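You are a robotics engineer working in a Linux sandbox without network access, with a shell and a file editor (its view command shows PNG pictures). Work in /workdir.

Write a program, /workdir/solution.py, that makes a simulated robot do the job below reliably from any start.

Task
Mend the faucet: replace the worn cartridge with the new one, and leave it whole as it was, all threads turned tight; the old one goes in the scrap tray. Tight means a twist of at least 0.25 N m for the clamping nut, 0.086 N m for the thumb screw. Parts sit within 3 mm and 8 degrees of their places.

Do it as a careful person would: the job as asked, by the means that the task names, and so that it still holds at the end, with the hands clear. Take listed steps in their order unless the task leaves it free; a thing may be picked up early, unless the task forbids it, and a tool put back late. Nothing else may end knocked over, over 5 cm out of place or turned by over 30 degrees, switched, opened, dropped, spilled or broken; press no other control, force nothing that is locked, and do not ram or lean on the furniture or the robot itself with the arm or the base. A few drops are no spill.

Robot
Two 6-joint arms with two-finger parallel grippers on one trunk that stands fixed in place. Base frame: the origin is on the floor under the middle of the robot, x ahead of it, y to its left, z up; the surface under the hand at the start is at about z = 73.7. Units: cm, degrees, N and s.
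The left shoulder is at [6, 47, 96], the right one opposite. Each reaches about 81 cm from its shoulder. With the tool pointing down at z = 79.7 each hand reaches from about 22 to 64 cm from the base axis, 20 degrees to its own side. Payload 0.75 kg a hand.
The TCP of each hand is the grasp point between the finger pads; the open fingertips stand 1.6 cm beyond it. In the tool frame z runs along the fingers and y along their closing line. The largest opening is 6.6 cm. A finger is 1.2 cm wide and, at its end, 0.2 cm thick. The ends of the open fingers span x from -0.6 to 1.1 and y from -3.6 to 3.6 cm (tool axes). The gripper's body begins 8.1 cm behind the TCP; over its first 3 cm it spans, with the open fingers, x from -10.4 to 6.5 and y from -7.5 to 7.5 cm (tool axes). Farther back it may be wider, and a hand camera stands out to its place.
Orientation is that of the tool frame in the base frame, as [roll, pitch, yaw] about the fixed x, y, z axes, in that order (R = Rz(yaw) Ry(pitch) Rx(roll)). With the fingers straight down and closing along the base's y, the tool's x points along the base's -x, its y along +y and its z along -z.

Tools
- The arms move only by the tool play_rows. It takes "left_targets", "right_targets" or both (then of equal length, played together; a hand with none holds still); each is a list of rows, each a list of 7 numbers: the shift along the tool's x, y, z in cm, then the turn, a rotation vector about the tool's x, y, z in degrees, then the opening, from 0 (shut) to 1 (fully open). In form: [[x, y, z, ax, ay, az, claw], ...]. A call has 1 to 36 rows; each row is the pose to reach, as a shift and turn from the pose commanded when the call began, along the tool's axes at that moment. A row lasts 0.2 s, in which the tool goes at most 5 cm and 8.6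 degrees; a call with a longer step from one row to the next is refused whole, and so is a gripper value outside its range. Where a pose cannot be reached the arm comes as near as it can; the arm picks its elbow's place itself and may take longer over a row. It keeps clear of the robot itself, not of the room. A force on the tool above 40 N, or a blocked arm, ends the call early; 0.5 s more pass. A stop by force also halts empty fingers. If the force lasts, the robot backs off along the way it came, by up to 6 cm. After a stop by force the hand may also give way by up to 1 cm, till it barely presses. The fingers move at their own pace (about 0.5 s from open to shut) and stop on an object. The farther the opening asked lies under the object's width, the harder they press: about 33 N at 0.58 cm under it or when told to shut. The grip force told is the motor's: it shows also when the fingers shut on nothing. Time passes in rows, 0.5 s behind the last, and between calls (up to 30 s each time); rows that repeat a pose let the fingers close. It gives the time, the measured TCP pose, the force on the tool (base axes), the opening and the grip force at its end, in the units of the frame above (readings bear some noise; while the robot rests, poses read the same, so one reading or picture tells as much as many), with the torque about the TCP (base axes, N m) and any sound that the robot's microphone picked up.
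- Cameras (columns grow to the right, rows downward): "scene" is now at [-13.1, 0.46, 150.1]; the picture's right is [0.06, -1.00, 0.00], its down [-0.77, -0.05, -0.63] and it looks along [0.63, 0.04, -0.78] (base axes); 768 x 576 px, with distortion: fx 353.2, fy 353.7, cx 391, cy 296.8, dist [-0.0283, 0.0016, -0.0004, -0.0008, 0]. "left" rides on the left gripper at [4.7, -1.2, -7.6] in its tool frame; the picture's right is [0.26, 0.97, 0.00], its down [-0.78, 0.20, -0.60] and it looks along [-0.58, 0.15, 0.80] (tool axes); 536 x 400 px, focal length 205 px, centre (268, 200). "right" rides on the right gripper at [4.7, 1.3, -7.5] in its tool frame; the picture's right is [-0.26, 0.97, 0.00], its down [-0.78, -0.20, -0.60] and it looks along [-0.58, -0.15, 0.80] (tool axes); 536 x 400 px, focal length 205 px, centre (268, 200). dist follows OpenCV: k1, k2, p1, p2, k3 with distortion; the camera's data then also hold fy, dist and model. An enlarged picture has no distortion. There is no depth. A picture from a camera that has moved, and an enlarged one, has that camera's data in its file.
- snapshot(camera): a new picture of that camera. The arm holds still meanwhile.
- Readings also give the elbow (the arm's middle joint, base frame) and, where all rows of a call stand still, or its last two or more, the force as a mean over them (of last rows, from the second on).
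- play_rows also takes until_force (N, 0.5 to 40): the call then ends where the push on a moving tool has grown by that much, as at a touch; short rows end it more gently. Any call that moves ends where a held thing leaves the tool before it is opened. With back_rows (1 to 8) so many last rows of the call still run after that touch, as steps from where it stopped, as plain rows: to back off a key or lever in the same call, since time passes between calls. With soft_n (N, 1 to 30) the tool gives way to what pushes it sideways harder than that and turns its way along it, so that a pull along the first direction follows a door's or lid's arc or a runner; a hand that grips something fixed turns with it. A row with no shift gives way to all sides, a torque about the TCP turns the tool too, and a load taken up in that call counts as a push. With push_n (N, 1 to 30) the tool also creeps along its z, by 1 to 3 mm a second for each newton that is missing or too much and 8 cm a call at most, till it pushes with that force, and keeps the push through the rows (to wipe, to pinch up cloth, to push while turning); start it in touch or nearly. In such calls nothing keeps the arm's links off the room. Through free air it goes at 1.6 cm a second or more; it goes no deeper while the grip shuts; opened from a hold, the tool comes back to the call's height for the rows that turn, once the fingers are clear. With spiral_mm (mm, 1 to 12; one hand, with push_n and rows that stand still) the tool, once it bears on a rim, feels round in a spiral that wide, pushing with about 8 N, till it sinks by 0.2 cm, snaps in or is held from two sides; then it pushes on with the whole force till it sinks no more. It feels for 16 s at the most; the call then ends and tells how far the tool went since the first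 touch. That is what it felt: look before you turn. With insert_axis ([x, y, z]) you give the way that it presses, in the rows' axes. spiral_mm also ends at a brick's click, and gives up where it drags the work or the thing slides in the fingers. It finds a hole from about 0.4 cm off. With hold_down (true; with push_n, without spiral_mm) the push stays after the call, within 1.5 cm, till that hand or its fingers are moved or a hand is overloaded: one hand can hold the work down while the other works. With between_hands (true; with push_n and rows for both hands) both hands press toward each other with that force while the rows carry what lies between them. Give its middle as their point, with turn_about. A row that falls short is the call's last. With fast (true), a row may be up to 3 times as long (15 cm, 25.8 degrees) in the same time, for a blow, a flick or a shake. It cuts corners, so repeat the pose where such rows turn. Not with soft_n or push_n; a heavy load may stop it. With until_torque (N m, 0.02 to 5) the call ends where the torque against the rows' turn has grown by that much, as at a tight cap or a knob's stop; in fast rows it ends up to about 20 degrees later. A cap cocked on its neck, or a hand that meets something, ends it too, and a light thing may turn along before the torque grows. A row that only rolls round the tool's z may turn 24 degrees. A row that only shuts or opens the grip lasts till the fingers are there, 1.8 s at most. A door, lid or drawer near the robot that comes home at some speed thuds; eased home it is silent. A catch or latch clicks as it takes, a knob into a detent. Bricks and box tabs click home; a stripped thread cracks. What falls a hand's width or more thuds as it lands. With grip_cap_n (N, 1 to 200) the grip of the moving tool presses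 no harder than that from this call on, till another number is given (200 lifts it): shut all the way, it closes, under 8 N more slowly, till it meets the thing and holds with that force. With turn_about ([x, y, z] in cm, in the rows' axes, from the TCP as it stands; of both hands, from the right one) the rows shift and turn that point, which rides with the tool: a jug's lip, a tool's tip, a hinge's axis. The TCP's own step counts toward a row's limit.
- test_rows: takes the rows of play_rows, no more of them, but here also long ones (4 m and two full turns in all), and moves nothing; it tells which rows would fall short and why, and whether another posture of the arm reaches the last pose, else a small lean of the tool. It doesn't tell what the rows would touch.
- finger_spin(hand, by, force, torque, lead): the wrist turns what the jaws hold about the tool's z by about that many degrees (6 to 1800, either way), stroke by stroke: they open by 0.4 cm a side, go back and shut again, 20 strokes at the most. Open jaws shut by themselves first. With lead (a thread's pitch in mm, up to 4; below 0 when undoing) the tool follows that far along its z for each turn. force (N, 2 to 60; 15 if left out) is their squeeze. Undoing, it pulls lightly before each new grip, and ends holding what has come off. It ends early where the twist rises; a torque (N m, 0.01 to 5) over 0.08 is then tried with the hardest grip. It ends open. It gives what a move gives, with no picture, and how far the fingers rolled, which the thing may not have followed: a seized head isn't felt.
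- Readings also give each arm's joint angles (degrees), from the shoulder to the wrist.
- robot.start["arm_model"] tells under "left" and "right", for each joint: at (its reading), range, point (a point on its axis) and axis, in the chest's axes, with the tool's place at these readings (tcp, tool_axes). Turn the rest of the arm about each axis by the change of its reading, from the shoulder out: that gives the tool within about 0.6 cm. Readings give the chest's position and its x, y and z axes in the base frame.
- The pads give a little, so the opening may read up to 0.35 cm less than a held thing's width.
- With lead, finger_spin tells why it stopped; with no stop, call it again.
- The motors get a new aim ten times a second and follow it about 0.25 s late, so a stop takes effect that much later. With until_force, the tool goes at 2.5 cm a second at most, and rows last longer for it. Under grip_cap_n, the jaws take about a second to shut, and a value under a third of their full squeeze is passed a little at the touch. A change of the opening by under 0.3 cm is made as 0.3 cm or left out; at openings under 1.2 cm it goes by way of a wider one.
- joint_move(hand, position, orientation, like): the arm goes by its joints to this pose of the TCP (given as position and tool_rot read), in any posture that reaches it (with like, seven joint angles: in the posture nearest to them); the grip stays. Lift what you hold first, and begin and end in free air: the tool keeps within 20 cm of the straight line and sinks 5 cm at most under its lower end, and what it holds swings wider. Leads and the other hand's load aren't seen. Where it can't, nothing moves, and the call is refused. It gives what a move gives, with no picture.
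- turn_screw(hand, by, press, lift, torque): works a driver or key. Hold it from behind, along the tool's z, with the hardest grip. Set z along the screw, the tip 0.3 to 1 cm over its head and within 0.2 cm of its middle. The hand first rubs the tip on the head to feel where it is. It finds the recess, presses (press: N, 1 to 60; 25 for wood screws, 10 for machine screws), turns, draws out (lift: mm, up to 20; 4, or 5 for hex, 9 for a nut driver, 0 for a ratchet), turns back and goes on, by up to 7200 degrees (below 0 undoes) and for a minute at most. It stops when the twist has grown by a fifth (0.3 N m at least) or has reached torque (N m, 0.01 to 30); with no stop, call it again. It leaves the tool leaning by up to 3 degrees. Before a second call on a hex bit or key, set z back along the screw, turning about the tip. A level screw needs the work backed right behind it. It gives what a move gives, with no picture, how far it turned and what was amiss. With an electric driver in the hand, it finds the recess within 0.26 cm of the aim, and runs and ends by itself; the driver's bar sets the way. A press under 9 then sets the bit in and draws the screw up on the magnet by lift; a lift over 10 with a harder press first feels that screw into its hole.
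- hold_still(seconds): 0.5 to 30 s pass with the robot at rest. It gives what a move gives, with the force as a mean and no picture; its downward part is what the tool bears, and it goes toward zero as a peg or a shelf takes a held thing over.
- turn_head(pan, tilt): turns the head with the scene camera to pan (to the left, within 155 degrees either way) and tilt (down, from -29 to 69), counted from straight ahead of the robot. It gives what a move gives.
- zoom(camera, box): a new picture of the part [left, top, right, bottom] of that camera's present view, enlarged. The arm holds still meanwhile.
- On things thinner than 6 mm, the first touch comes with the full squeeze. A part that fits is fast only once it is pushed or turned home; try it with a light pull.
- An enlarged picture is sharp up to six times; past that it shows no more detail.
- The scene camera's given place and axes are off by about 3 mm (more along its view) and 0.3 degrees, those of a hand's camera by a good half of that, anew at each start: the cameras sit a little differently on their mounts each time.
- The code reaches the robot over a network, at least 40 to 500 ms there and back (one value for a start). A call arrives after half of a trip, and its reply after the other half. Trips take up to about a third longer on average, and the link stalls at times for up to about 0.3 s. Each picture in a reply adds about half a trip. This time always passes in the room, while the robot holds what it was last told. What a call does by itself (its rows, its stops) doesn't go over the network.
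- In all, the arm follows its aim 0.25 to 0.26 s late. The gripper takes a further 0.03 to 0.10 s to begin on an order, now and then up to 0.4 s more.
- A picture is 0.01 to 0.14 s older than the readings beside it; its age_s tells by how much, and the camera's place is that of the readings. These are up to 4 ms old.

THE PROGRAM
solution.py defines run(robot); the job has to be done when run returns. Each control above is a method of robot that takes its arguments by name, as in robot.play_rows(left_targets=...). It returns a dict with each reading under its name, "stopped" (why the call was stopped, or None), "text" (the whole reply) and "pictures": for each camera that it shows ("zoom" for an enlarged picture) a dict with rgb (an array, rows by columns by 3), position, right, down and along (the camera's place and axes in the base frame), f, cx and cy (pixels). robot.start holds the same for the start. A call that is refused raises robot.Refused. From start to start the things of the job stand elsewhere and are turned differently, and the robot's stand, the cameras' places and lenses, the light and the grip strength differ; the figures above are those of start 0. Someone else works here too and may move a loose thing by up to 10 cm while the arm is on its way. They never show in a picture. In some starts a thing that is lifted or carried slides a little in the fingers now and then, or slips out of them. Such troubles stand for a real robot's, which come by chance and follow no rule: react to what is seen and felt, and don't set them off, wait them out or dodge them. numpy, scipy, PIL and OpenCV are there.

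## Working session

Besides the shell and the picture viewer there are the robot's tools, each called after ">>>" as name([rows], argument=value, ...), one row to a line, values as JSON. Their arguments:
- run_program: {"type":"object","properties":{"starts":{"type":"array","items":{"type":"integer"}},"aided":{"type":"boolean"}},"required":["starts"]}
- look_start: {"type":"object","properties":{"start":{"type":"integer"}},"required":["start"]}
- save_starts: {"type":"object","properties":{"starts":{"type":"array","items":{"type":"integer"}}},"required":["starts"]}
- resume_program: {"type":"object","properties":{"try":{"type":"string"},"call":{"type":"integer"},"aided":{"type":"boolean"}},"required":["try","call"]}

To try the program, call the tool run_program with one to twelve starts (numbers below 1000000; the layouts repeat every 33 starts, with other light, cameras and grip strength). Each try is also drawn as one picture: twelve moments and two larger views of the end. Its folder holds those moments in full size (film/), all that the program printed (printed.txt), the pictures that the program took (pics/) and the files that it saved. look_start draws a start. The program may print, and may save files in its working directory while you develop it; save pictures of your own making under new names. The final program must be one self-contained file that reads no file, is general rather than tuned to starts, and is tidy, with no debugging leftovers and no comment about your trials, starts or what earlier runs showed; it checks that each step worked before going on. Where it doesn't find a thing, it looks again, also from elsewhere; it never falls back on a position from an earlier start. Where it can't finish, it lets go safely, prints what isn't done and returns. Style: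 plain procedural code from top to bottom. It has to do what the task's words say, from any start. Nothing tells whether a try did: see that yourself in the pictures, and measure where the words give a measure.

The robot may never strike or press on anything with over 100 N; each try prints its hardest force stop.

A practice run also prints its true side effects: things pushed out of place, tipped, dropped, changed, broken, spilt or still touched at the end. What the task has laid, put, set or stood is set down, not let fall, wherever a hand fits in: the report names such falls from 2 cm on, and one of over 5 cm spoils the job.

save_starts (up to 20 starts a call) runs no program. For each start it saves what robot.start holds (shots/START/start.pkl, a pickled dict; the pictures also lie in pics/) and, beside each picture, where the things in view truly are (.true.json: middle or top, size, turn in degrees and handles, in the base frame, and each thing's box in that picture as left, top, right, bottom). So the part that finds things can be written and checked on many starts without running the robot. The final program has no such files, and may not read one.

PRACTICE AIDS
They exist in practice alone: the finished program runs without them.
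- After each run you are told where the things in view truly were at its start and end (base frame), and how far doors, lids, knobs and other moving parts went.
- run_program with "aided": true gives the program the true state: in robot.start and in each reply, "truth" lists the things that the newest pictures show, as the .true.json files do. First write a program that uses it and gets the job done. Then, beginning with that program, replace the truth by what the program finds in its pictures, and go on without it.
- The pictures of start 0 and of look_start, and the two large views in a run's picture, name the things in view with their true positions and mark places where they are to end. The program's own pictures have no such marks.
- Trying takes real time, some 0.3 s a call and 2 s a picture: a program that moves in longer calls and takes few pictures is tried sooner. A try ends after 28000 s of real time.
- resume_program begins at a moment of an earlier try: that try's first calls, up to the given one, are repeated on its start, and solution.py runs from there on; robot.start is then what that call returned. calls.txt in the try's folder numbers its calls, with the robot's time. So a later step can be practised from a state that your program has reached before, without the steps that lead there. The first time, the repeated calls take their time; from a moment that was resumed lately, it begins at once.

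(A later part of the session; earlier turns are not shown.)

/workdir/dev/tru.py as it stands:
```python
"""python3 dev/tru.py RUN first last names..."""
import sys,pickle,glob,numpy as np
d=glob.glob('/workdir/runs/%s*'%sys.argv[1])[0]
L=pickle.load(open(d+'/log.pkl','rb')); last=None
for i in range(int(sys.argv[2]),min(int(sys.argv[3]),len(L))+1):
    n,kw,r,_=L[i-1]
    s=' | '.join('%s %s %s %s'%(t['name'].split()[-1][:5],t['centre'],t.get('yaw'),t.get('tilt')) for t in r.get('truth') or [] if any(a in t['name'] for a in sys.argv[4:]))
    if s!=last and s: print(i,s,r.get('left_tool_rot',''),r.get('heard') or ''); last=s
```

>>> run_program(starts=[48,58,4,24,26,27,29,30,31,32,35,36], aided=true)

```text
start 48: the program ran to its end; ended at 1163 s after 725 calls; force stops 1, the hardest at 40 N; side effects: none; picture: runs/038_start48/film.png
truly, at the start (base frame, cm): new cartridge middle [48.9, -7.7, 78.0], turned -68.0 degrees; faucet lever middle [52.4, 8.0, 93.4], turned -121.0 degrees; dome shroud middle [55.3, 6.3, 89.8], turned -121.0 degrees; thumb screw middle [55.3, 6.3, 94.4], turned -121.0 degrees; scrap top [36.3, -15.3, 75.1], turned 27.0 degrees; scrap tray middle [36.3, -15.3, 76.1], turned 27.0 degrees; leaflet middle [61.0, -24.6, 88.0], turned -134.0 degrees
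truly, at the end (base frame, cm): faucet lever middle [52.3, 8.0, 93.3], turned -121.0 degrees; dome shroud middle [55.3, 6.3, 89.8], turned -120.0 degrees; thumb screw middle [51.9, 8.0, 95.0], turned -12.0 degrees; worn cartridge middle [36.3, -15.2, 78.4], turned -149.0 degrees; scrap top [36.3, -15.3, 75.1], turned 27.0 degrees; dehumidifier switch middle [30.4, -49.9, 73.9], turned to -0.0 degrees (shut 0.0, open 50.0); humidity dial middle [19.2, -70.0, 73.7], turned to 0.0 degrees (shut 0.0, open 180.0)
truly, parts that move: dehumidifier switch turns from 0 (shut) to 50 (open) degrees: -0 at the start, -0 to -0 on the way, -0 at the end; humidity dial turns from 0 (shut) to 180 (open) degrees: 0 at the start, 0 to 0 on the way, 0 at the end
[577] MISHAP the fingers didn't get hold of the screw
[582] MISHAP the screw isn't on the faucet
[602] MISHAP the screw is no longer where it was
[622] MISHAP the screw is no longer where it was
[633] MISHAP the screw lies out of reach
[647] MISHAP the arm met something on its way
[658] MISHAP the fingers didn't get hold of the screw
[658] MISHAP the screw lies out of reach
[670] MISHAP the screw lies out of reach
[681] MISHAP the screw lies out of reach
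[692] MISHAP the screw lies out of reach
[703] MISHAP the screw lies out of reach
[714] MISHAP the screw lies out of reach
[725] MISHAP the screw lies out of reach
STUCK too many tries failed
calls 725 pictures 176 real 1169 s

start 58: the program ran to its end; ended at 2997 s after 1950 calls; force stops 0; side effects: none; picture: runs/038_start58/film.png
truly, at the start (base frame, cm): new cartridge middle [36.9, 4.7, 76.9], turned -169.0 degrees; faucet lever middle [51.9, 0.2, 92.4], turned -136.0 degrees; dome shroud middle [54.2, -2.2, 88.8], turned -136.0 degrees; thumb screw middle [54.2, -2.2, 93.4], turned -136.0 degrees; scrap top [29.9, -23.0, 74.0], turned -46.0 degrees; scrap tray middle [29.9, -23.0, 75.0], turned -46.0 degrees; leaflet middle [56.2, -33.9, 86.9], turned -135.0 degrees
truly, at the end (base frame, cm): new cartridge middle [54.3, -2.2, 89.5], turned -136.0 degrees; faucet lever middle [32.6, -5.2, 75.2], turned 2.0 degrees; dome shroud middle [54.2, -2.2, 88.8], turned -144.0 degrees; thumb screw middle [32.5, -1.8, 76.2], turned 159.0 degrees; worn cartridge middle [30.4, -22.4, 77.4], turned -59.0 degrees; scrap top [29.9, -23.0, 74.0], turned -46.0 degrees; leaflet middle [56.2, -33.9, 86.9], turned -135.0 degrees; scrap tray middle [29.9, -23.0, 75.0], turned -46.0 degrees
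[260] MISHAP the nut finds no footing there
[724] MISHAP the lever doesn't go in
[838] MISHAP the lever doesn't go in
[939] MISHAP the lever doesn't go in
[1046] MISHAP the lever doesn't go in
[1158] MISHAP the lever doesn't go in
[1277] MISHAP the lever doesn't go in
[1383] MISHAP the lever doesn't go in
[1489] MISHAP the lever doesn't go in
[1598] MISHAP the lever doesn't go in
[1705] MISHAP the lever doesn't go in
[1820] MISHAP the lever doesn't go in
[1940] MISHAP the lever doesn't go in
STUCK too many tries failed
calls 1950 pictures 222 real 4275 s

start 4: the program ran to its end; ended at 1200 s after 691 calls; force stops 1, the hardest at 40 N; side effects: none; picture: runs/038_start4/film.png
truly, at the start (base frame, cm): new cartridge middle [43.4, -14.9, 76.5], turned -100.0 degrees; faucet lever middle [43.8, 0.0, 92.0], turned -126.0 degrees; dome shroud middle [46.5, -2.0, 88.4], turned -126.0 degrees; thumb screw middle [46.5, -2.0, 93.0], turned -126.0 degrees; scrap top [28.3, -23.1, 73.6], turned -146.0 degrees; scrap tray middle [28.3, -23.1, 74.6], turned -146.0 degrees; leaflet middle [57.1, -21.5, 86.5], turned -125.0 degrees
truly, at the end (base frame, cm): faucet lever middle [43.6, -0.1, 92.0], turned -125.0 degrees; dome shroud middle [46.5, -2.0, 88.4], turned -130.0 degrees; thumb screw middle [46.5, -2.0, 93.0], turned -15.0 degrees; worn cartridge middle [29.1, -23.2, 77.0], turned -119.0 degrees; scrap top [28.3, -23.1, 73.6], turned -146.0 degrees; scrap tray middle [28.3, -23.1, 74.6], turned -146.0 degrees
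[101] MISHAP the lever doesn't come off
calls 691 pictures 65 real 1206 s

start 24: the program ran to its end; ended at 887 s after 466 calls; force stops 0; side effects: none; picture: runs/038_start24/film.png
truly, at the start (base frame, cm): new cartridge middle [34.2, -6.4, 77.8], turned 149.0 degrees; faucet lever middle [37.1, 9.8, 93.2], turned -82.0 degrees; dome shroud middle [40.4, 10.2, 89.6], turned -82.0 degrees; thumb screw middle [40.4, 10.2, 94.2], turned -82.0 degrees; scrap top [42.9, -21.7, 74.9], turned 8.0 degrees; drilled block middle [22.8, 28.0, 75.6], turned -82.0 degrees; scrap tray middle [42.9, -21.7, 75.9], turned 8.0 degrees
truly, at the end (base frame, cm): faucet lever middle [37.1, 9.8, 93.2], turned -83.0 degrees; dome shroud middle [40.4, 10.2, 89.6], turned -23.0 degrees; thumb screw middle [40.4, 10.2, 94.2], turned 100.0 degrees; worn cartridge middle [43.9, -21.7, 78.2], turned -165.0 degrees; scrap top [42.9, -21.7, 74.9], turned 8.0 degrees; drilled block middle [22.8, 28.0, 75.6], turned -82.0 degrees
truly, parts that move: dehumidifier switch turns from 0 (shut) to 50 (open) degrees: -0 at the start, -0 to -0 on the way, -0 at the end
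[243] MISHAP the nut is no longer where it was
calls 466 pictures 74 real 868 s

start 26: the program ran to its end; ended at 694 s after 432 calls; force stops 0; side effects: none; picture: runs/038_start26/film.png
truly, at the start (base frame, cm): new cartridge middle [31.4, 3.0, 78.1], turned 100.0 degrees; faucet lever middle [34.5, 23.0, 93.6], turned -83.0 degrees; dome shroud middle [37.8, 23.4, 90.0], turned -83.0 degrees; thumb screw middle [37.8, 23.4, 94.5], turned -83.0 degrees; scrap top [39.6, -8.6, 75.2], turned 7.0 degrees; drilled block middle [20.5, 41.5, 75.9], turned -83.0 degrees
truly, at the end (base frame, cm): faucet lever middle [34.5, 23.1, 93.6], turned -86.0 degrees; dome shroud middle [37.8, 23.4, 90.0], turned -78.0 degrees; thumb screw middle [37.8, 23.4, 94.5], turned 91.0 degrees; worn cartridge middle [40.2, -8.8, 78.5], turned -61.0 degrees; scrap top [39.6, -8.6, 75.2], turned 7.0 degrees; drilled block middle [20.5, 41.5, 75.9], turned -83.0 degrees
truly, parts that move: dehumidifier switch turns from 0 (shut) to 50 (open) degrees: -0 at the start, -0 to -0 on the way, -0 at the end
calls 432 pictures 63 real 723 s

start 27: the program ran to its end; ended at 847 s after 446 calls; force stops 0; side effects: none; picture: runs/038_start27/film.png
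truly, at the start (base frame, cm): new cartridge middle [43.1, -11.7, 76.5], turned 33.0 degrees; faucet lever middle [37.3, 10.3, 92.0], turned -56.0 degrees; dome shroud middle [40.1, 12.2, 88.4], turned -56.0 degrees; thumb screw middle [40.1, 12.2, 92.9], turned -56.0 degrees; scrap top [53.5, -7.5, 73.6], turned 137.0 degrees; drilled block middle [16.4, 20.3, 74.3], turned -56.0 degrees
truly, at the end (base frame, cm): faucet lever middle [37.3, 10.2, 92.0], turned -56.0 degrees; dome shroud middle [40.1, 12.2, 88.4], turned -30.0 degrees; thumb screw middle [40.1, 12.2, 92.9], turned 105.0 degrees; worn cartridge middle [54.1, -7.5, 76.9], turned -136.0 degrees; scrap top [53.5, -7.5, 73.6], turned 137.0 degrees
calls 446 pictures 63 real 841 s

start 29: the program ran to its end; ended at 873 s after 480 calls; force stops 0; side effects: none; picture: runs/038_start29/film.png
truly, at the start (base frame, cm): new cartridge middle [43.4, -1.6, 77.6], turned -123.0 degrees; faucet lever middle [40.9, 15.1, 93.1], turned -80.0 degrees; dome shroud middle [44.1, 15.6, 89.5], turned -80.0 degrees; thumb screw middle [44.1, 15.6, 94.1], turned -80.0 degrees; scrap top [47.5, -16.2, 74.7], turned 10.0 degrees; drilled block middle [26.0, 32.9, 75.4], turned -80.0 degrees; scrap tray middle [47.5, -16.2, 75.7], turned 10.0 degrees
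truly, at the end (base frame, cm): faucet lever middle [40.8, 15.0, 93.1], turned -80.0 degrees; dome shroud middle [44.1, 15.6, 89.5], turned -56.0 degrees; thumb screw middle [44.1, 15.6, 94.1], turned 87.0 degrees; worn cartridge middle [46.6, -16.3, 78.0], turned -76.0 degrees; scrap top [47.5, -16.2, 74.7], turned 10.0 degrees; drilled block middle [26.0, 32.9, 75.4], turned -80.0 degrees
truly, parts that move: dehumidifier switch turns from 0 (shut) to 50 (open) degrees: -0 at the start, -0 to -0 on the way, -0 at the end
calls 480 pictures 70 real 856 s

start 30: the program ran to its end; ended at 802 s after 436 calls; force stops 0; side effects: none; picture: runs/038_start30/film.png
truly, at the start (base frame, cm): new cartridge middle [31.3, 4.4, 77.8], turned 120.0 degrees; faucet lever middle [33.1, 21.8, 93.2], turned -88.0 degrees; dome shroud middle [36.4, 21.9, 89.6], turned -88.0 degrees; thumb screw middle [36.4, 21.9, 94.2], turned -88.0 degrees; scrap top [35.4, -10.2, 74.9], turned 2.0 degrees; drilled block middle [20.9, 41.4, 75.6], turned -88.0 degrees
truly, at the end (base frame, cm): faucet lever middle [33.1, 21.7, 93.2], turned -87.0 degrees; dome shroud middle [36.4, 21.9, 89.6], turned -85.0 degrees; thumb screw middle [36.4, 21.9, 94.2], turned 54.0 degrees; worn cartridge middle [36.0, -11.2, 78.2], turned -149.0 degrees; scrap top [35.4, -10.2, 74.9], turned 2.0 degrees; drilled block middle [20.9, 41.4, 75.6], turned -88.0 degrees; humidity dial middle [47.0, -61.9, 73.5], turned to 0.0 degrees (shut 0.0, open 180.0)
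truly, parts that move: dehumidifier switch turns from 0 (shut) to 50 (open) degrees: -0 at the start, -0 to -0 on the way, -0 at the end; humidity dial turns from 0 (shut) to 180 (open) degrees: 0 at the start, 0 to 0 on the way, 0 at the end
calls 436 pictures 63 real 826 s

start 31: the program ran to its end; ended at 962 s after 482 calls; force stops 0; side effects: none; picture: runs/038_start31/film.png
truly, at the start (base frame, cm): new cartridge middle [25.9, 0.2, 77.0], turned 110.0 degrees; faucet lever middle [35.6, 9.9, 92.5], turned -99.0 degrees; dome shroud middle [38.9, 9.3, 88.9], turned -99.0 degrees; thumb screw middle [38.9, 9.3, 93.4], turned -99.0 degrees; scrap top [31.7, -21.9, 74.1], turned -9.0 degrees; drilled block middle [27.4, 31.5, 74.8], turned -99.0 degrees; scrap tray middle [31.7, -21.9, 75.1], turned -9.0 degrees; leaflet middle [62.2, -5.7, 87.0], turned -97.0 degrees
truly, at the end (base frame, cm): faucet lever middle [35.6, 9.9, 92.5], turned -101.0 degrees; dome shroud middle [38.9, 9.3, 88.9], turned -97.0 degrees; thumb screw middle [38.9, 9.3, 93.4], turned 65.0 degrees; worn cartridge middle [32.0, -22.3, 77.4], turned 76.0 degrees; scrap top [31.7, -21.9, 74.1], turned -9.0 degrees; dehumidifier switch middle [36.2, -52.1, 72.9], turned to -0.0 degrees (shut 0.0, open 50.0); drilled block middle [27.4, 31.5, 74.8], turned -99.0 degrees; scrap tray middle [31.7, -21.9, 75.1], turned -9.0 degrees
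truly, parts that move: dehumidifier switch turns from 0 (shut) to 50 (open) degrees: -0 at the start, -0 to -0 on the way, -0 at the end
calls 482 pictures 70 real 946 s

start 32: the program ran to its end; ended at 733 s after 407 calls; force stops 0; side effects: none; picture: runs/038_start32/film.png
truly, at the start (base frame, cm): new cartridge middle [44.0, -3.5, 77.2], turned -154.0 degrees; faucet lever middle [37.8, 13.2, 92.6], turned -96.0 degrees; dome shroud middle [41.1, 12.9, 89.0], turned -96.0 degrees; thumb screw middle [41.1, 12.9, 93.6], turned -96.0 degrees; scrap top [31.5, -15.3, 74.3], turned -82.0 degrees; scrap tray middle [31.5, -15.3, 75.3], turned -82.0 degrees; drilled block middle [28.1, 34.3, 75.0], turned -96.0 degrees; leaflet middle [63.3, -10.5, 87.1], turned -94.0 degrees
truly, at the end (base frame, cm): new cartridge middle [41.0, 13.0, 89.8], turned -95.0 degrees; faucet lever middle [37.7, 13.2, 92.8], turned -94.0 degrees; clamping nut middle [41.1, 12.9, 88.8], turned -42.0 degrees; dome shroud middle [41.1, 12.9, 89.0], turned -71.0 degrees; thumb screw middle [41.2, 12.9, 94.3], turned 51.0 degrees; worn cartridge middle [32.3, -15.3, 77.6], turned -164.0 degrees; scrap top [31.5, -15.3, 74.3], turned -82.0 degrees; drilled block middle [28.1, 34.3, 75.0], turned -96.0 degrees; dehumidifier switch middle [42.5, -48.5, 73.1], turned to -0.0 degrees (shut 0.0, open 50.0)
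truly, parts that move: dehumidifier switch turns from 0 (shut) to 50 (open) degrees: -0 at the start, -0 to -0 on the way, -0 at the end
STUCK the hand has no room to turn the screw
calls 407 pictures 57 real 758 s

start 35: the program ran to its end; ended at 946 s after 534 calls; force stops 0; side effects: none; picture: runs/038_start35/film.png
truly, at the start (base frame, cm): new cartridge middle [33.4, -5.7, 76.9], turned -103.0 degrees; faucet lever middle [37.1, 8.1, 92.4], turned -92.0 degrees; dome shroud middle [40.4, 8.0, 88.8], turned -92.0 degrees; thumb screw middle [40.4, 8.0, 93.4], turned -92.0 degrees; scrap top [45.3, -10.3, 74.0], turned 33.0 degrees; drilled block middle [26.1, 28.5, 74.7], turned -92.0 degrees; scrap tray middle [45.3, -10.3, 75.0], turned 33.0 degrees
truly, at the end (base frame, cm): faucet lever middle [37.0, 8.1, 92.4], turned -93.0 degrees; dome shroud middle [40.4, 8.0, 88.9], turned -46.0 degrees; thumb screw middle [40.4, 8.0, 93.4], turned 66.0 degrees; worn cartridge middle [45.4, -11.1, 77.4], turned -150.0 degrees; scrap top [45.3, -10.3, 74.0], turned 33.0 degrees; dehumidifier switch middle [45.6, -53.2, 72.9], turned to -0.0 degrees (shut 0.0, open 50.0); drilled block middle [26.1, 28.5, 74.7], turned -92.0 degrees
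truly, parts that move: dehumidifier switch turns from 0 (shut) to 50 (open) degrees: -0 at the start, -0 to -0 on the way, -0 at the end
calls 534 pictures 63 real 942 s

start 36: the program ran to its end; ended at 939 s after 500 calls; force stops 0; side effects: none; picture: runs/038_start36/film.png
truly, at the start (base frame, cm): new cartridge middle [24.0, 4.7, 77.3], turned 24.0 degrees; faucet lever middle [41.8, 8.8, 92.7], turned -92.0 degrees; dome shroud middle [45.1, 8.7, 89.2], turned -92.0 degrees; thumb screw middle [45.1, 8.7, 93.7], turned -92.0 degrees; scrap top [41.8, -23.2, 74.4], turned -2.0 degrees; drilled block middle [31.0, 29.3, 75.1], turned -92.0 degrees; scrap tray middle [41.8, -23.2, 75.4], turned -2.0 degrees
truly, at the end (base frame, cm): faucet lever middle [41.8, 8.8, 92.7], turned -92.0 degrees; dome shroud middle [45.1, 8.7, 89.2], turned -89.0 degrees; thumb screw middle [45.1, 8.7, 93.7], turned 23.0 degrees; worn cartridge middle [41.7, -23.4, 77.7], turned -178.0 degrees; scrap top [41.9, -23.2, 74.4], turned -2.0 degrees; drilled block middle [31.0, 29.3, 75.1], turned -92.0 degrees; dehumidifier switch middle [50.1, -52.6, 73.2], turned to -0.0 degrees (shut 0.0, open 50.0); scrap tray middle [41.9, -23.2, 75.4], turned -2.0 degrees
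truly, parts that move: dehumidifier switch turns from 0 (shut) to 50 (open) degrees: -0 at the start, -0 to -0 on the way, -0 at the end
calls 500 pictures 71 real 941 s
```

```bash
cd /workdir && tail -32 runs/038_start32/dev.txt | cut -c1-200; echo ------; grep -n "checkpoint\|MISHAP" runs/038_start58/dev.txt | head -14;  grep -n "checkpoint\|MISHAP" runs/038_start48/dev.txt | head -12
```

```text
      down 5 0 [ 0.05 -0.05  0.11] [1.6, -0.4, 12.2] [41.1, 12.9, 89.1]
      down 5 4 [ 0.08 -0.07  0.09] [1.9, -2.7, 17.0] [41.1, 12.9, 89.1]
      down 5 8 [ 0.08 -0.08  0.08] [-4.3, 4.1, 18.5] [41.1, 12.9, 89.1]
      down 5 12 [ 0.09 -0.06  0.05] [-5.1, 4.8, 21.7] [41.1, 12.9, 89.1]
   [360] play_rows  ['heard: snap']
      down 5 16 [ 0.   -0.   -0.42] [2.0, -1.3, 21.8] [41.1, 12.9, 89.0]
     true dome shroud [41.1, 12.9, 89.0] -71.0 0 [87.3, 90.8]
   seat dome 0.70 [-0.   -0.01  0.25] [ 0.54 -1.88  0.01] [0.68 0.68 0.7  0.7  0.34 0.36 0.35 0.29 0.29 0.29 0.23 0.18 0.18 0.18 0.16 0.23]
     true dome shroud [41.1, 12.9, 89.0] -71.0 0 [87.3, 90.8]
== checkpoint 368 install lever
   loose lever 0.71 [43.56 33.68 73.49] change [-0.01  0.12 -0.01] [ 0.41  0.42 -0.22]
   loose lever 0.72 [43.48 33.64 73.48] change [-0.09 -0.03 -0.  ] [ 0.24  0.35 -0.08]
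[377] grasp lever t 682.2 [43.43 33.62 75.48] z [-0.04  0.06] yaw -5.6 F [0.96, -0.48, 5.47] T [0.16, 0.43, -0.05] w 3.8 33.0
   hold lever 0.54 [0.1  0.05 2.1 ] change [0.17 0.03 0.11] [-1.55 -0.13  2.19]
     true faucet lever [40.9, 32.2, 78.5] -56.0 0 [76.9, 80.1]
   hold lever 0.70 [0.09 0.05 2.03] change [-0.01 -0.   -0.07] [-0.23 -0.67  3.57]
      down 0 0 [-0.04  0.01  1.64] [1.0, -0.3, 3.8] [37.7, 13.2, 94.3]
      down 0 0 [-0.01 -0.01  0.89] [2.2, -0.3, 3.2] [37.8, 13.2, 93.6]
      down 0 0 [ 0.13 -0.08  0.41] [2.3, -0.9, 7.2] [37.8, 13.1, 93.1]
      down 0 0 [ 0.16 -0.13  0.31] [0.8, -1.3, 9.9] [37.8, 13.2, 93.1]
      down 6 0 [ 0.17 -0.15  0.18] [8.8, -8.2, 9.8] [37.8, 13.3, 93.1]
      down 0 0 [ 0.16 -0.16  0.13] [-0.1, -1.0, 12.8] [37.8, 13.3, 93.1]
      down 6 0 [ 0.16 -0.13  0.07] [-2.5, 3.7, 7.9] [37.8, 13.3, 93.2]
   insert lever 0 0.07
     true faucet lever [37.8, 13.3, 93.2] -99.0 5 [91.2, 95.2]
      down 5 0 [ 0.18 -0.15 -0.03] [5.2, -5.7, 5.7] [37.8, 13.4, 93.2]
     true faucet lever [37.8, 13.2, 93.2] -95.0 5 [91.2, 95.1]
   seat lever 0.67 [-0.02  0.09  0.62] [ 2.73 -3.88  1.47] [0.23 0.25 0.36 0.25 0.21 0.34 0.37 0.64 0.44 0.32 0.38 0.42 0.64 0.44 0.37 0.31]
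     true faucet lever [37.7, 13.2, 92.8] -94.0 5 [90.8, 94.9]
Giving up: the hand has no room to turn the screw
STUCK the hand has no room to turn the screw
Not done: install the lever, tighten the screw, check_scrap the worn cartridge
------
1:== checkpoint 2 survey new cartridge
9:== checkpoint 13 remove lever
81:== checkpoint 151 remove dome
96:== checkpoint 174 remove nut
150:[260] MISHAP the nut finds no footing there
151:== checkpoint 260 remove nut
157:== checkpoint 269 scrap worn cartridge
173:== checkpoint 296 install new cartridge
197:== checkpoint 341 tighten nut
289:== checkpoint 512 install dome
313:== checkpoint 547 install lever
328:== checkpoint 571 install lever
339:== checkpoint 590 install lever
429:[724] MISHAP the lever doesn't go in
1:== checkpoint 2 survey new cartridge
9:== checkpoint 13 remove lever
70:== checkpoint 121 remove dome
83:== checkpoint 141 remove nut
140:== checkpoint 232 scrap worn cartridge
157:== checkpoint 253 install new cartridge
171:== checkpoint 280 install new cartridge
194:== checkpoint 316 tighten nut
288:== checkpoint 491 install dome
312:== checkpoint 529 install lever
332:== checkpoint 563 tighten screw
337:[577] MISHAP the fingers didn't get hold of the screw
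```

```bash
cd /workdir && sed -n 313,372p runs/038_start58/dev.txt | cut -c1-170; echo -----; sed -n 312,345p runs/038_start48/dev.txt | cut -c1-190
```

```text
== checkpoint 547 install lever
   spots [(0.56, array([ 42.  , -13.5 ,  74.05])), (0.57, array([55.5 , 20.5 , 74.05])), (0.37, array([25.  , 10.  , 74.05])), (0.09, array([ 30.5 , -21.  ,  74.45])), (0
   match lever 0.70 [ 42.15 -13.78  73.12]
located lever [ 42.15 -13.78  73.12] tilt 0.666531031263755
     true faucet lever [39.5, -11.9, 75.2] -125.0 0 [73.6, 76.8]
   loose lever 0.59 [ 41.51 -14.02  74.08] change [-0.62 -0.24  0.96] [0.59 0.24 0.13]
   loose lever 0.64 [ 41.55 -14.04  74.19] change [ 0.03 -0.    0.12] [ 1.1  -0.59  0.  ]
[561] grasp lever t 1030.7 [ 41.37 -14.03  76.37] z [9.9  1.91] yaw 10.5 F [8.06, 7.46, -0.98] T [-0.21, 0.27, -0.09] w 3.82 32.7
   hold lever 0.65 [0.39 0.04 2.23] change [0.15 0.12 0.05] [-0.77 -0.71 -4.62]
     true faucet lever [39.1, -12.1, 77.6] -120.0 0 [76.0, 79.2]
   hold lever 0.61 [0.37 0.03 2.24] change [-0.02 -0.02  0.02] [ 0.81 -0.35 -0.01]
      down 0 0 [-0.11  0.07  0.07] [-6.5, -11.8, 2.7] [30.1, -4.7, 75.4]
      down 0 0 [ 0.02  0.27 -0.06] [0.7, 2.7, 14.5] [30.2, -4.5, 75.2]
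set down lever [31.52 -2.23 73.99] over -0.05830276964998404 tilt 0.6233603941022697
     true faucet lever [30.2, -4.5, 75.2] -40.0 0 [73.6, 76.8]
== checkpoint 571 install lever
   loose lever 0.70 [31.68 -2.44 73.93] change [ 0.16 -0.21 -0.07] [-0.1  -1.14 -1.35]
   loose lever 0.59 [31.59 -2.43 73.95] change [-0.06  0.01  0.02] [-0.06 -0.56 -1.27]
[580] grasp lever t 1060.3 [31.52 -3.08 76.19] z [-1.56 39.86] yaw 91.9 F [1.31, 1.04, 4.48] T [-0.24, -0.1, -0.19] w 3.74 33.1
   hold lever 0.49 [0.93 0.   2.06] change [-0.17  0.1  -0.  ] [ 0.1  -3.01 -2.98]
     true faucet lever [30.9, -4.9, 77.9] -23.0 3 [76.1, 79.8]
   hold lever 0.50 [ 0.92 -0.02  2.06] change [-0.01 -0.02  0.01] [-0.45  0.06 -0.43]
      down 0 0 [ 0.1  -0.06  0.07] [-6.5, -7.1, 4.7] [29.6, -3.6, 75.4]
      down 0 0 [ 0.22  0.2  -0.05] [-5.5, -8.2, 10.7] [29.7, -3.4, 75.2]
set down lever [30.22 -0.8  74.  ] over -0.04883096705998469 tilt 0.7854701652308752
     true faucet lever [29.7, -3.4, 75.2] -21.0 1 [73.6, 76.8]
== checkpoint 590 install lever
   loose lever 0.60 [30.39 -0.82 73.94] change [ 0.17 -0.02 -0.07] [-0.33 -1.55  3.52]
   loose lever 0.61 [30.3  -0.74 73.97] change [-0.05  0.06  0.03] [-0.09 -0.48 10.79]
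[602] grasp lever t 1089.4 [30.63 -1.42 76.28] z [-14.33  37.08] yaw 111.8 F [6.74, 8.04, -3.45] T [0.03, 0.17, 0.26] w 3.77 32.9
   hold lever 0.52 [0.91 0.02 2.33] change [-0.15 -0.07  0.14] [-0.29 -0.18 -1.04]
     true faucet lever [30.9, -3.6, 77.9] -1.0 1 [76.3, 79.5]
   hold lever 0.49 [0.92 0.01 2.35] change [ 0.01 -0.    0.03] [-0.26  0.77 -0.49]
   settle 6 [0.01 0.13 0.25]
      down 0 0 [ 0.05 -0.05  1.86] [18.4, 25.0, -0.2] [51.3, -0.8, 94.3]
      down 0 0 [ 0.1  -0.06  1.85] [0.7, 4.4, 13.4] [51.3, -0.7, 94.3]
      down 6 0 [ 0.07 -0.07  1.85] [16.9, 22.6, -0.3] [51.3, -0.7, 94.3]
   insert lever 0 1.85
     true faucet lever [51.3, -0.7, 94.3] -116.0 0 [92.7, 95.9]
   hold lever 0.49 [ 0.91 -0.01  2.37] change [-0.01 -0.02  0.02] [-0.48  0.45 -0.9 ]
   settle 2 [ 0.18 -0.18 -0.39]
   settle 4 [-0.25  0.01 -0.42]
   settle 6 [-0.02 -0.09 -0.03]
      down 0 0 [-0.09 -0.03  1.97] [2.9, 4.3, 6.4] [51.1, -0.6, 94.4]
      down 0 0 [0.03 0.05 1.93] [5.6, 11.1, 10.7] [51.2, -0.6, 94.3]
      down 6 0 [ 0.05 -0.09  1.84] [16.3, 22.1, 2.0] [51.3, -0.7, 94.2]
   insert lever 1 1.84
     true faucet lever [51.3, -0.7, 94.2] -117.0 2 [92.5, 95.9]
   hold lever 0.49 [1.41 0.2  1.97] change [ 0.5   0.21 -0.4 ] [-2.63 11.22  3.05]
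      down 0 0 [0.11 0.04 2.03] [-4.6, -2.8, 6.8] [51.7, -0.6, 93.9]
      down 0 0 [0.13 0.07 2.03] [1.3, 3.9, 8.7] [51.7, -0.5, 93.9]
      down 6 0 [0.08 0.2  2.01] [14.7, 22.7, -0.3] [51.7, -0.4, 93.9]
   insert lever 2 2.01
     true faucet lever [51.7, -0.4, 93.9] -117.0 13 [91.1, 96.7]
   hold lever 0.52 [0.96 0.03 2.31] change [-0.45 -0.18  0.34] [  3.48 -11.16  -1.51]
   settle 2 [0.06 0.08 0.58]
   settle 4 [0.12 0.08 0.56]
      down 0 0 [ 0.06 -0.01  2.  ] [-6.4, -8.8, 3.4] [51.4, -0.9, 94.4]
      down 0 0 [0.12 0.06 2.  ] [3.4, 5.6, 8.6] [51.4, -0.8, 94.3]
      down 6 0 [-0.01 -0.06  1.99] [17.5, 22.8, 1.1] [51.4, -0.9, 94.4]
-----
== checkpoint 529 install lever
   loose lever 0.75 [43.78 22.87 74.3 ] change [ 0.01 -0.02  0.03] [-0.26 -0.32  0.75]
   loose lever 0.76 [43.76 22.8  74.31] change [-0.02 -0.07  0.01] [-0.38 -0.21 -0.17]
[539] grasp lever t 969.3 [43.2  22.74 76.55] z [23.71  4.11] yaw 9.3 F [3.82, -2.58, -2.16] T [-0.18, -0.15, -0.19] w 3.8 30.9
   hold lever 0.73 [0.55 0.02 2.22] change [ 0.11  0.05 -0.04] [-0.02 -0.1  -0.31]
     true faucet lever [40.9, 22.1, 79.1] -65.0 0 [77.5, 80.6]
   hold lever 0.69 [0.56 0.01 2.21] change [ 0.01 -0.01 -0.  ] [ 0.14  0.02 -0.07]
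   settle 4 [-0.15  0.02 -0.6 ]
      down 0 0 [ 0.03 -0.03  1.96] [12.5, -9.2, -1.0] [52.4, 7.9, 95.3]
      down 0 0 [ 0.04 -0.05  1.96] [18.6, -14.3, 4.0] [52.4, 7.9, 95.3]
      down 6 0 [ 0.04 -0.02  1.07] [18.7, -13.2, 0.2] [52.4, 7.9, 94.6]
      down 0 0 [ 0.01 -0.01  0.48] [15.9, -13.5, -0.2] [52.4, 7.9, 94.1]
      down 0 0 [-0.02 -0.11  0.39] [16.5, -13.0, 4.6] [52.3, 8.0, 93.5]
      down 6 0 [-0.02 -0.06  0.08] [16.8, -12.4, 0.9] [52.3, 8.0, 93.4]
   insert lever 0 0.08
     true faucet lever [52.3, 8.0, 93.4] -122.0 3 [91.6, 95.2]
      down 5 0 [ 0.01 -0.07  0.04] [13.5, -10.8, 3.3] [52.4, 8.0, 93.4]
     true faucet lever [52.3, 8.0, 93.3] -121.0 3 [91.4, 95.1]
   seat lever 0.55 [ 0.04 -0.02  0.13] [ 0.27 -2.87  0.7 ] [0.37 0.38 0.54 0.54 0.35 0.36 0.37 0.38 0.54 0.35 0.36 0.34 0.38 0.54 0.39 0.15]
     true faucet lever [52.3, 8.0, 93.3] -121.0 3 [91.4, 95.1]
== checkpoint 563 tighten screw
strokes screw 38 -54 36
   sight failed 0.47
[576] grasp screw t 1034.0 [54.34  5.87 96.51] z [34.93  3.52] yaw 5.6 F [6.12, -6.51, -2.3] T [0.0, -0.13, -0.05] w 0.0 14.1
Trying again: the fingers didn't get hold of the screw
[577] MISHAP the fingers didn't get hold of the screw
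== checkpoint 577 tighten screw
   seat screw 0.21 [-0.01 -0.   -0.41] [-2.88 -3.27 -0.01] [0.2  0.02 0.06 0.06 0.07 0.06 0.09 0.09 0.03 0.03 0.05 0.05 0.01 0.02 0.03 0.03]
     true thumb screw [51.9, 8.0, 95.0] -12.0 92 [93.8, 96.1]
Trying again: the screw isn't on the faucet
[582] MISHAP the screw isn't on the faucet
== checkpoint 582 tighten screw
   seat screw 0.21 [-0.01 -0.   -0.41] [-2.89 -3.25 -0.01] [0.2  0.01 0.07 0.06 0.06 0.06 0.08 0.08 0.04 0.02 0.05 0.05 0.01 0.03 0.03 0.03]
     true thumb screw [51.9, 8.0, 95.0] -12.0 92 [93.8, 96.1]
```

```bash
cd /workdir && python3 dev/tru.py 038_start32 377 402 "thumb screw" "faucet lever" | cut -c1-150; python3 dev/tru.py 038_start48 540 560 "thumb screw" "faucet lever" | cut -c1-150
```

```text
377 lever [40.9, 32.2, 75.5] -56.0 0 | screw [43.6, 34.0, 76.4] 110.0 0 [179.3, -0.4, 168.5] 
378 lever [40.9, 32.2, 78.5] -56.0 0 | screw [43.6, 34.0, 79.5] 109.0 0 [179.3, 0.0, 168.4] 
380 lever [37.7, 13.4, 95.6] -100.0 2 | screw [41.0, 12.8, 96.5] 66.0 2 [-179.0, -1.0, 125.3] 
382 lever [37.8, 13.3, 94.9] -96.0 2 | screw [41.1, 12.9, 95.7] 70.0 2 [-179.1, -1.9, 129.4] 
383 lever [37.8, 13.3, 94.9] -96.0 2 | screw [41.1, 12.9, 95.7] 69.0 2 [-179.0, -1.9, 129.0] 
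384 lever [37.8, 13.4, 94.9] -96.0 2 | screw [41.0, 13.0, 95.8] 69.0 2 [-179.0, -1.9, 129.0] 
385 lever [37.8, 13.3, 95.4] -96.0 2 | screw [41.1, 12.9, 96.3] 70.0 2 [-179.1, -1.1, 129.4] 
386 lever [37.7, 13.4, 95.1] -96.0 2 | screw [41.0, 13.0, 96.0] 70.0 2 [-179.1, -1.4, 129.2] 
387 lever [37.8, 13.3, 95.1] -96.0 2 | screw [41.0, 13.0, 95.9] 70.0 2 [-179.1, -1.4, 129.2] 
389 lever [37.8, 13.3, 95.0] -96.0 2 | screw [41.1, 13.0, 95.9] 70.0 2 [-179.1, -1.5, 129.2] 
390 lever [37.7, 13.1, 95.1] -96.0 2 | screw [41.0, 12.8, 96.0] 70.0 2 [-179.0, -1.3, 129.1] 
391 lever [37.8, 13.2, 95.1] -96.0 2 | screw [41.0, 12.8, 96.0] 70.0 2 [-179.0, -1.3, 129.3] 
392 lever [37.7, 13.2, 94.3] -96.0 2 | screw [41.0, 12.8, 95.2] 70.0 2 [-179.1, -1.4, 129.3] 
393 lever [37.8, 13.2, 93.6] -96.0 2 | screw [41.0, 12.8, 94.4] 70.0 2 [-179.2, -1.5, 129.3] 
394 lever [37.8, 13.1, 93.1] -95.0 4 | screw [41.6, 12.9, 94.0] 30.0 3 [-179.4, -0.9, 129.6] 
395 lever [37.8, 13.2, 93.1] -96.0 4 | screw [41.6, 13.0, 94.0] 29.0 3 [-179.2, -0.5, 130.3] 
396 lever [37.8, 13.3, 93.1] -98.0 4 | screw [41.6, 12.9, 94.0] 27.0 4 [-179.3, -0.6, 130.4] 
397 lever [37.8, 13.3, 93.1] -98.0 4 | screw [41.7, 12.9, 94.0] 27.0 4 [-179.1, -0.5, 130.4] 
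398 lever [37.8, 13.3, 93.2] -99.0 5 | screw [41.7, 12.9, 94.1] 26.0 5 [-179.5, -0.5, 130.5] 
399 lever [37.8, 13.4, 93.2] -100.0 6 | screw [41.7, 12.9, 94.1] 25.0 5 [-179.2, -0.5, 130.6] 
400 lever [37.8, 13.4, 93.2] -100.0 6 | screw [41.7, 12.9, 94.1] 26.0 6 [-179.4, -0.5, 131.6] 
401 lever [37.8, 13.2, 93.2] -95.0 5 | screw [41.6, 12.9, 94.1] 41.0 6 [-179.4, -0.5, 131.1] 
402 lever [37.7, 13.2, 92.9] -95.0 6 | screw [41.2, 12.9, 94.3] 51.0 7 [-179.6, -0.1, 131.6] 
540 lever [40.9, 22.1, 79.1] -65.0 0 | screw [44.0, 23.5, 80.0] -104.0 0 [179.4, 23.1, -169.6] 
542 lever [52.4, 8.1, 96.2] -120.0 1 | screw [55.3, 6.3, 97.1] -160.0 1 [-178.3, 24.0, 132.9] 
544 lever [52.3, 7.9, 94.8] -121.0 1 | screw [55.2, 6.2, 95.8] -160.0 1 [-178.2, 23.8, 132.7] 
545 lever [52.3, 7.9, 95.6] -121.0 1 | screw [55.2, 6.2, 96.6] -160.0 1 [-178.1, 23.9, 133.0] 
546 lever [52.3, 8.0, 96.1] -121.0 0 | screw [55.2, 6.2, 97.1] -160.0 0 [-178.3, 24.8, 132.9] 
547 lever [52.3, 8.0, 95.3] -121.0 0 | screw [55.2, 6.3, 96.3] -160.0 0 [-178.2, 24.2, 132.8] 
548 lever [52.4, 7.9, 95.6] -121.0 0 | screw [55.2, 6.2, 96.6] -160.0 0 [-178.3, 24.6, 132.8] 
549 lever [52.4, 7.9, 95.3] -121.0 0 | screw [55.3, 6.2, 96.3] -160.0 0 [-178.3, 24.8, 132.7] 
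550 lever [52.4, 7.9, 95.3] -121.0 1 | screw [55.3, 6.2, 96.3] -160.0 1 [-178.4, 25.2, 132.8] 
551 lever [52.4, 7.9, 94.6] -120.0 3 | screw [55.3, 6.2, 95.4] -160.0 3 [-178.3, 24.6, 133.0] 
552 lever [52.4, 7.9, 94.1] -120.0 3 | screw [55.3, 6.2, 94.9] -160.0 3 [-178.3, 24.6, 133.0] 
553 lever [52.3, 8.0, 93.5] -121.0 5 | screw [51.8, 7.9, 95.2] -19.0 94 [-178.1, 25.0, 133.4] 
554 lever [52.3, 8.0, 93.4] -122.0 3 | screw [52.0, 8.0, 95.1] -23.0 95 [-178.5, 25.2, 133.1] 
555 lever [52.4, 8.0, 93.4] -122.0 2 | screw [52.0, 8.0, 95.1] -21.0 95 [-178.5, 25.5, 133.2] 
556 lever [52.4, 8.0, 93.4] -122.0 2 | screw [52.0, 8.0, 95.1] -20.0 95 [-178.6, 25.8, 133.2] 
557 lever [52.3, 8.0, 93.3] -121.0 3 | screw [51.9, 8.0, 95.0] -12.0 92 [-178.7, 25.6, 133.1] 
```

```bash
cd /workdir && sed -n 9,48p runs/038_start4/dev.txt | grep -v "true thumb\|grasp screw" | cut -c1-170 | tail -12; sed -n 49,72p runs/038_start4/dev.txt | cut -c1-170;  grep -n "play_rows [a-z]" runs/038_start4/dev.txt | cut -c1-200; sed -n 66,80p runs/038_start58/dev.txt | cut -c1-170; cat dev/x15.py
```

```text
   sight 0.68 [-0.01 -0.01 -0.04 -0.08  0.53  0.03] [-0.    0.   -0.01 -0.    0.3  -0.  ]
[28] turned 0.28 t 45.6 [46.84 -2.51 95.04] z [-3.3  23.89] yaw 98.3 F [-18.7, -16.1, 0.6] T [0.01, -0.37, -0.16] w 1.63 30.5
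[34] turned 0.56 t 57.0 [46.83 -2.4  94.85] z [-3.06 24.  ] yaw 98.4 F [-18.2, -14.3, 0.7] T [0.05, -0.34, -0.14] w 1.63 31.9
[39] turned 0.83 t 67.4 [46.84 -2.41 94.98] z [-3.61 23.67] yaw 98.6 F [-19.6, -14.9, -1.1] T [0.04, -0.42, -0.13] w 1.63 32.0
[44] turned 1.11 t 77.5 [46.83 -2.41 94.99] z [-3.5  23.68] yaw 98.8 F [-18.4, -13.7, -1.4] T [0.02, -0.41, -0.11] w 1.63 31.7
[49] turned 1.39 t 87.8 [46.81 -2.39 95.  ] z [-3.32 23.61] yaw 98.4 F [-18.1, -13.7, -4.5] T [0.04, -0.4, -0.15] w 1.63 31.9
[54] turned 1.67 t 98.2 [46.83 -2.39 95.05] z [-3.42 23.87] yaw 98.8 F [-17.8, -13.1, -1.2] T [0.12, -0.44, -0.13] w 1.63 31.9
[59] turned 1.94 t 108.5 [46.84 -2.45 94.96] z [-3.1  23.82] yaw 98.3 F [-18.1, -13.7, -6.4] T [0.02, -0.37, -0.16] w 1.63 32.2
[64] turned 2.22 t 118.8 [46.84 -2.46 95.08] z [-3.44 23.78] yaw 98.4 F [-17.9, -15.3, -4.7] T [0.17, -0.36, -0.14] w 1.63 32.5
[69] turned 2.50 t 129.2 [46.86 -2.44 95.06] z [-3.63 23.48] yaw 98.7 F [-20.2, -15.9, -0.8] T [0.1, -0.45, -0.15] w 1.63 32.1
[74] turned 2.78 t 139.8 [46.87 -2.47 95.12] z [-3.69 23.48] yaw 98.6 F [-20.4, -17.1, -2.3] T [0.18, -0.37, -0.1] w 1.63 32.1
[79] turned 3.06 t 150.1 [46.83 -2.39 95.15] z [-3.57 23.68] yaw 98.5 F [-18.7, -14.6, 0.0] T [0.08, -0.21, -0.08] w 1.63 31.8
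[84] turned 3.33 t 160.5 [46.81 -2.4  95.3 ] z [-3.35 23.72] yaw 98.0 F [-17.1, -14.1, -4.6] T [0.05, -0.28, -0.14] w 1.63 31.9
     true thumb screw [46.4, -2.0, 93.3] 7.0 1 [92.0, 94.5]
[85] pulled 1 0.40 t 161.9 [46.85 -2.39 95.7 ] z [-3.37 23.9 ] yaw 98.0 F [-9.0, -8.3, -4.7] T [0.18, -0.07, -0.05] w 1.63 31.9
     true thumb screw [46.4, -2.0, 93.7] 7.0 1 [92.4, 95.0]
   sight 0.63 [-0.1  -0.03  0.01  0.2   0.04  0.23] [-0.06 -0.02  0.01  0.11  0.03  0.16]
[98] grasp lever t 180.0 [46.49 -1.98 92.68] z [24.26 -2.36] yaw -6.1 F [-13.15, -18.22, -0.85] T [0.14, -0.19, 0.1] w 3.72 31.8
[99] pulled 1 0.26 t 181.4 [46.37 -2.03 92.94] z [23.41 -2.6 ] yaw -6.5 F [-15.6, -24.9, -25.0] T [0.26, -0.2, 0.08] w 3.72 31.5
     true faucet lever [43.7, 0.0, 92.2] -126.0 0 [90.6, 93.8]
   [100] play_rows stopped in row 4 (right hand): the force on the tool passed its limit at 40 N (the reading []
[101] pulled 6 0.00 t 183.5 [46.4  -2.   92.94] z [23.37 -2.86] yaw -6.4 F [4.5, 6.0, 0.0] T [-0.39, 0.06, -0.12] w 3.69 31.4
     true faucet lever [43.7, 0.0, 92.2] -126.0 0 [90.6, 93.8]
Trying again: the lever doesn't come off
[101] MISHAP the lever doesn't come off
== checkpoint 101 remove lever
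strokes screw 25 34 134
   sight 0.62 [-0.03 -0.04  0.04  0.13 -0.31  0.66] [-0.02 -0.03  0.03  0.09 -0.23  0.55]
[109] grasp screw t 192.9 [46.48 -2.04 95.44] z [24.57 -0.62] yaw -1.8 F [14.46, 20.18, 2.9] T [-0.36, 0.29, -0.13] w 1.63 31.4
[110] turned 3.58 t 196.4 [46.82 -2.21 95.36] z [-3.1  24.11] yaw 97.2 F [-19.0, -14.2, -0.1] T [0.07, -0.31, -0.35] w 1.63 31.4
     true thumb screw [46.5, -2.0, 93.2] 10.0 0 [91.9, 94.4]
[111] pulled 1 0.52 t 197.8 [46.87 -2.12 95.88] z [-3.1  24.11] yaw 97.0 F [-13.0, -10.5, -5.7] T [0.17, -0.21, -0.12] w 1.63 31.5
     true thumb screw [46.5, -1.9, 93.7] 9.0 0 [92.5, 95.0]
   sight 0.62 [-0.05  0.04  0.03 -0.09  0.06 -0.08] [-0.04  0.03  0.02 -0.07  0.05 -0.06]
[124] grasp lever t 214.7 [46.43 -2.02 92.68] z [24.   -2.52] yaw -5.9 F [-9.09, -13.49, -0.1] T [0.15, -0.27, 0.1] w 3.72 32.5
[125] pulled 1 0.76 t 216.1 [46.5  -1.99 93.44] z [23.91 -2.45] yaw -5.5 F [-2.0, -2.3, -8.6] T [0.23, -0.12, 0.08] w 3.72 32.0
57:   [100] play_rows stopped in row 4 (right hand): the force on the tool passed its limit at 40 N (the reading []
     true thumb screw [54.2, -2.2, 93.6] 11.0 0 [92.3, 94.9]
[124] pulled 1 0.80 t 220.0 [53.49 -2.48 97.07] z [ 7.38 34.91] yaw 79.6 F [-5.4, -4.1, -1.6] T [0.09, 0.07, -0.02] w 1.64 32.8
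     true thumb screw [54.2, -2.1, 94.4] 11.0 1 [93.1, 95.7]
   sight 0.62 [-0.05  0.25  0.06 -0.39 -1.17  1.92] [ 0.02  0.11  0.03 -0.44 -0.99  0.84]
[138] grasp lever t 239.3 [53.6  -2.93 93.47] z [ 0.46 43.87] yaw 89.3 F [16.8, 9.95, -0.62] T [-0.05, -0.26, -0.16] w 3.82 32.9
[139] pulled 1 0.78 t 240.7 [53.66 -2.85 94.25] z [ 0.55 44.02] yaw 89.7 F [0.1, 0.5, -8.6] T [0.03, -0.17, -0.17] w 3.82 33.2
     true faucet lever [52.0, 0.4, 93.1] -139.0 0 [91.5, 94.8]
   hold lever 0.57 [1.19 0.05 1.92] change [ 0.08 -0.   -0.13] [-0.17  0.44 -0.54]
     true faucet lever [51.9, 0.3, 95.6] -138.0 1 [93.9, 97.3]
   hold lever 0.66 [1.18 0.03 1.94] change [-0.01 -0.02  0.01] [-0.46 -0.3  -0.36]
      down 0 0 [0.44 0.39 0.53] [-9.3, -4.0, 4.4] [39.0, -11.5, 75.6]
      down 0 0 [0.01 0.2  0.  ] [3.9, 1.0, 2.5] [38.6, -11.7, 75.1]
      down 0 0 [0.42 0.4  0.01] [-9.9, -4.7, 7.6] [39.0, -11.5, 75.1]
set down lever [ 40.92 -14.1   74.37] over 0.006363961020383613 tilt 8.758451961250518
     true faucet lever [39.0, -11.5, 75.1] -125.0 8 [72.8, 77.4]
def main(robot):
    job = new_job(robot); JOB[:] = [job]
    for arm in job.arms.values(): swing_to(arm, rest_pose(arm))
    s0 = np.array(TRUTH['thumb screw']['centre']); l0 = TRUTH['faucet lever']['centre'][2]
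    for step, name in STEPS[:2]: persist(job, step, name)
    arm = job.worker; rng = np.random.default_rng(1)
    def st():
        s, l = (TRUTH[n] for n in ('thumb screw', 'faucet lever'))
        return '%.1f/%d(%d,%d,%d)/%d' % (l['centre'][2] - l0, l['tilt'], *np.round((np.array(s['centre']) - s0) * 10), s['tilt'])
    good = 0
    for k in range(N):
        persist(job, remove, 'lever')
        while not deliver(job, 'lever', [arm], put_on): pass
        pose = askew_screw(job, arm)
        bad = TRUTH['thumb screw']['centre'][2] - s0[2] > 0.38
        if not bad and pose is None: good += 1; continue
        tell(k, len(LOG), st(), None if pose is None else (pose[:3, 3] - seat_of(job, 'screw')[:3, 3], turn_of(pose)))
        if pose is None: break
        unmount(job, 'screw'); job.loose['screw'] = pose
        persist(job, lambda job, name: deliver(job, name, [arm], put_on), 'screw')
        tell('  ->', len(LOG), st())
    tell('good', good)
N = 10
```

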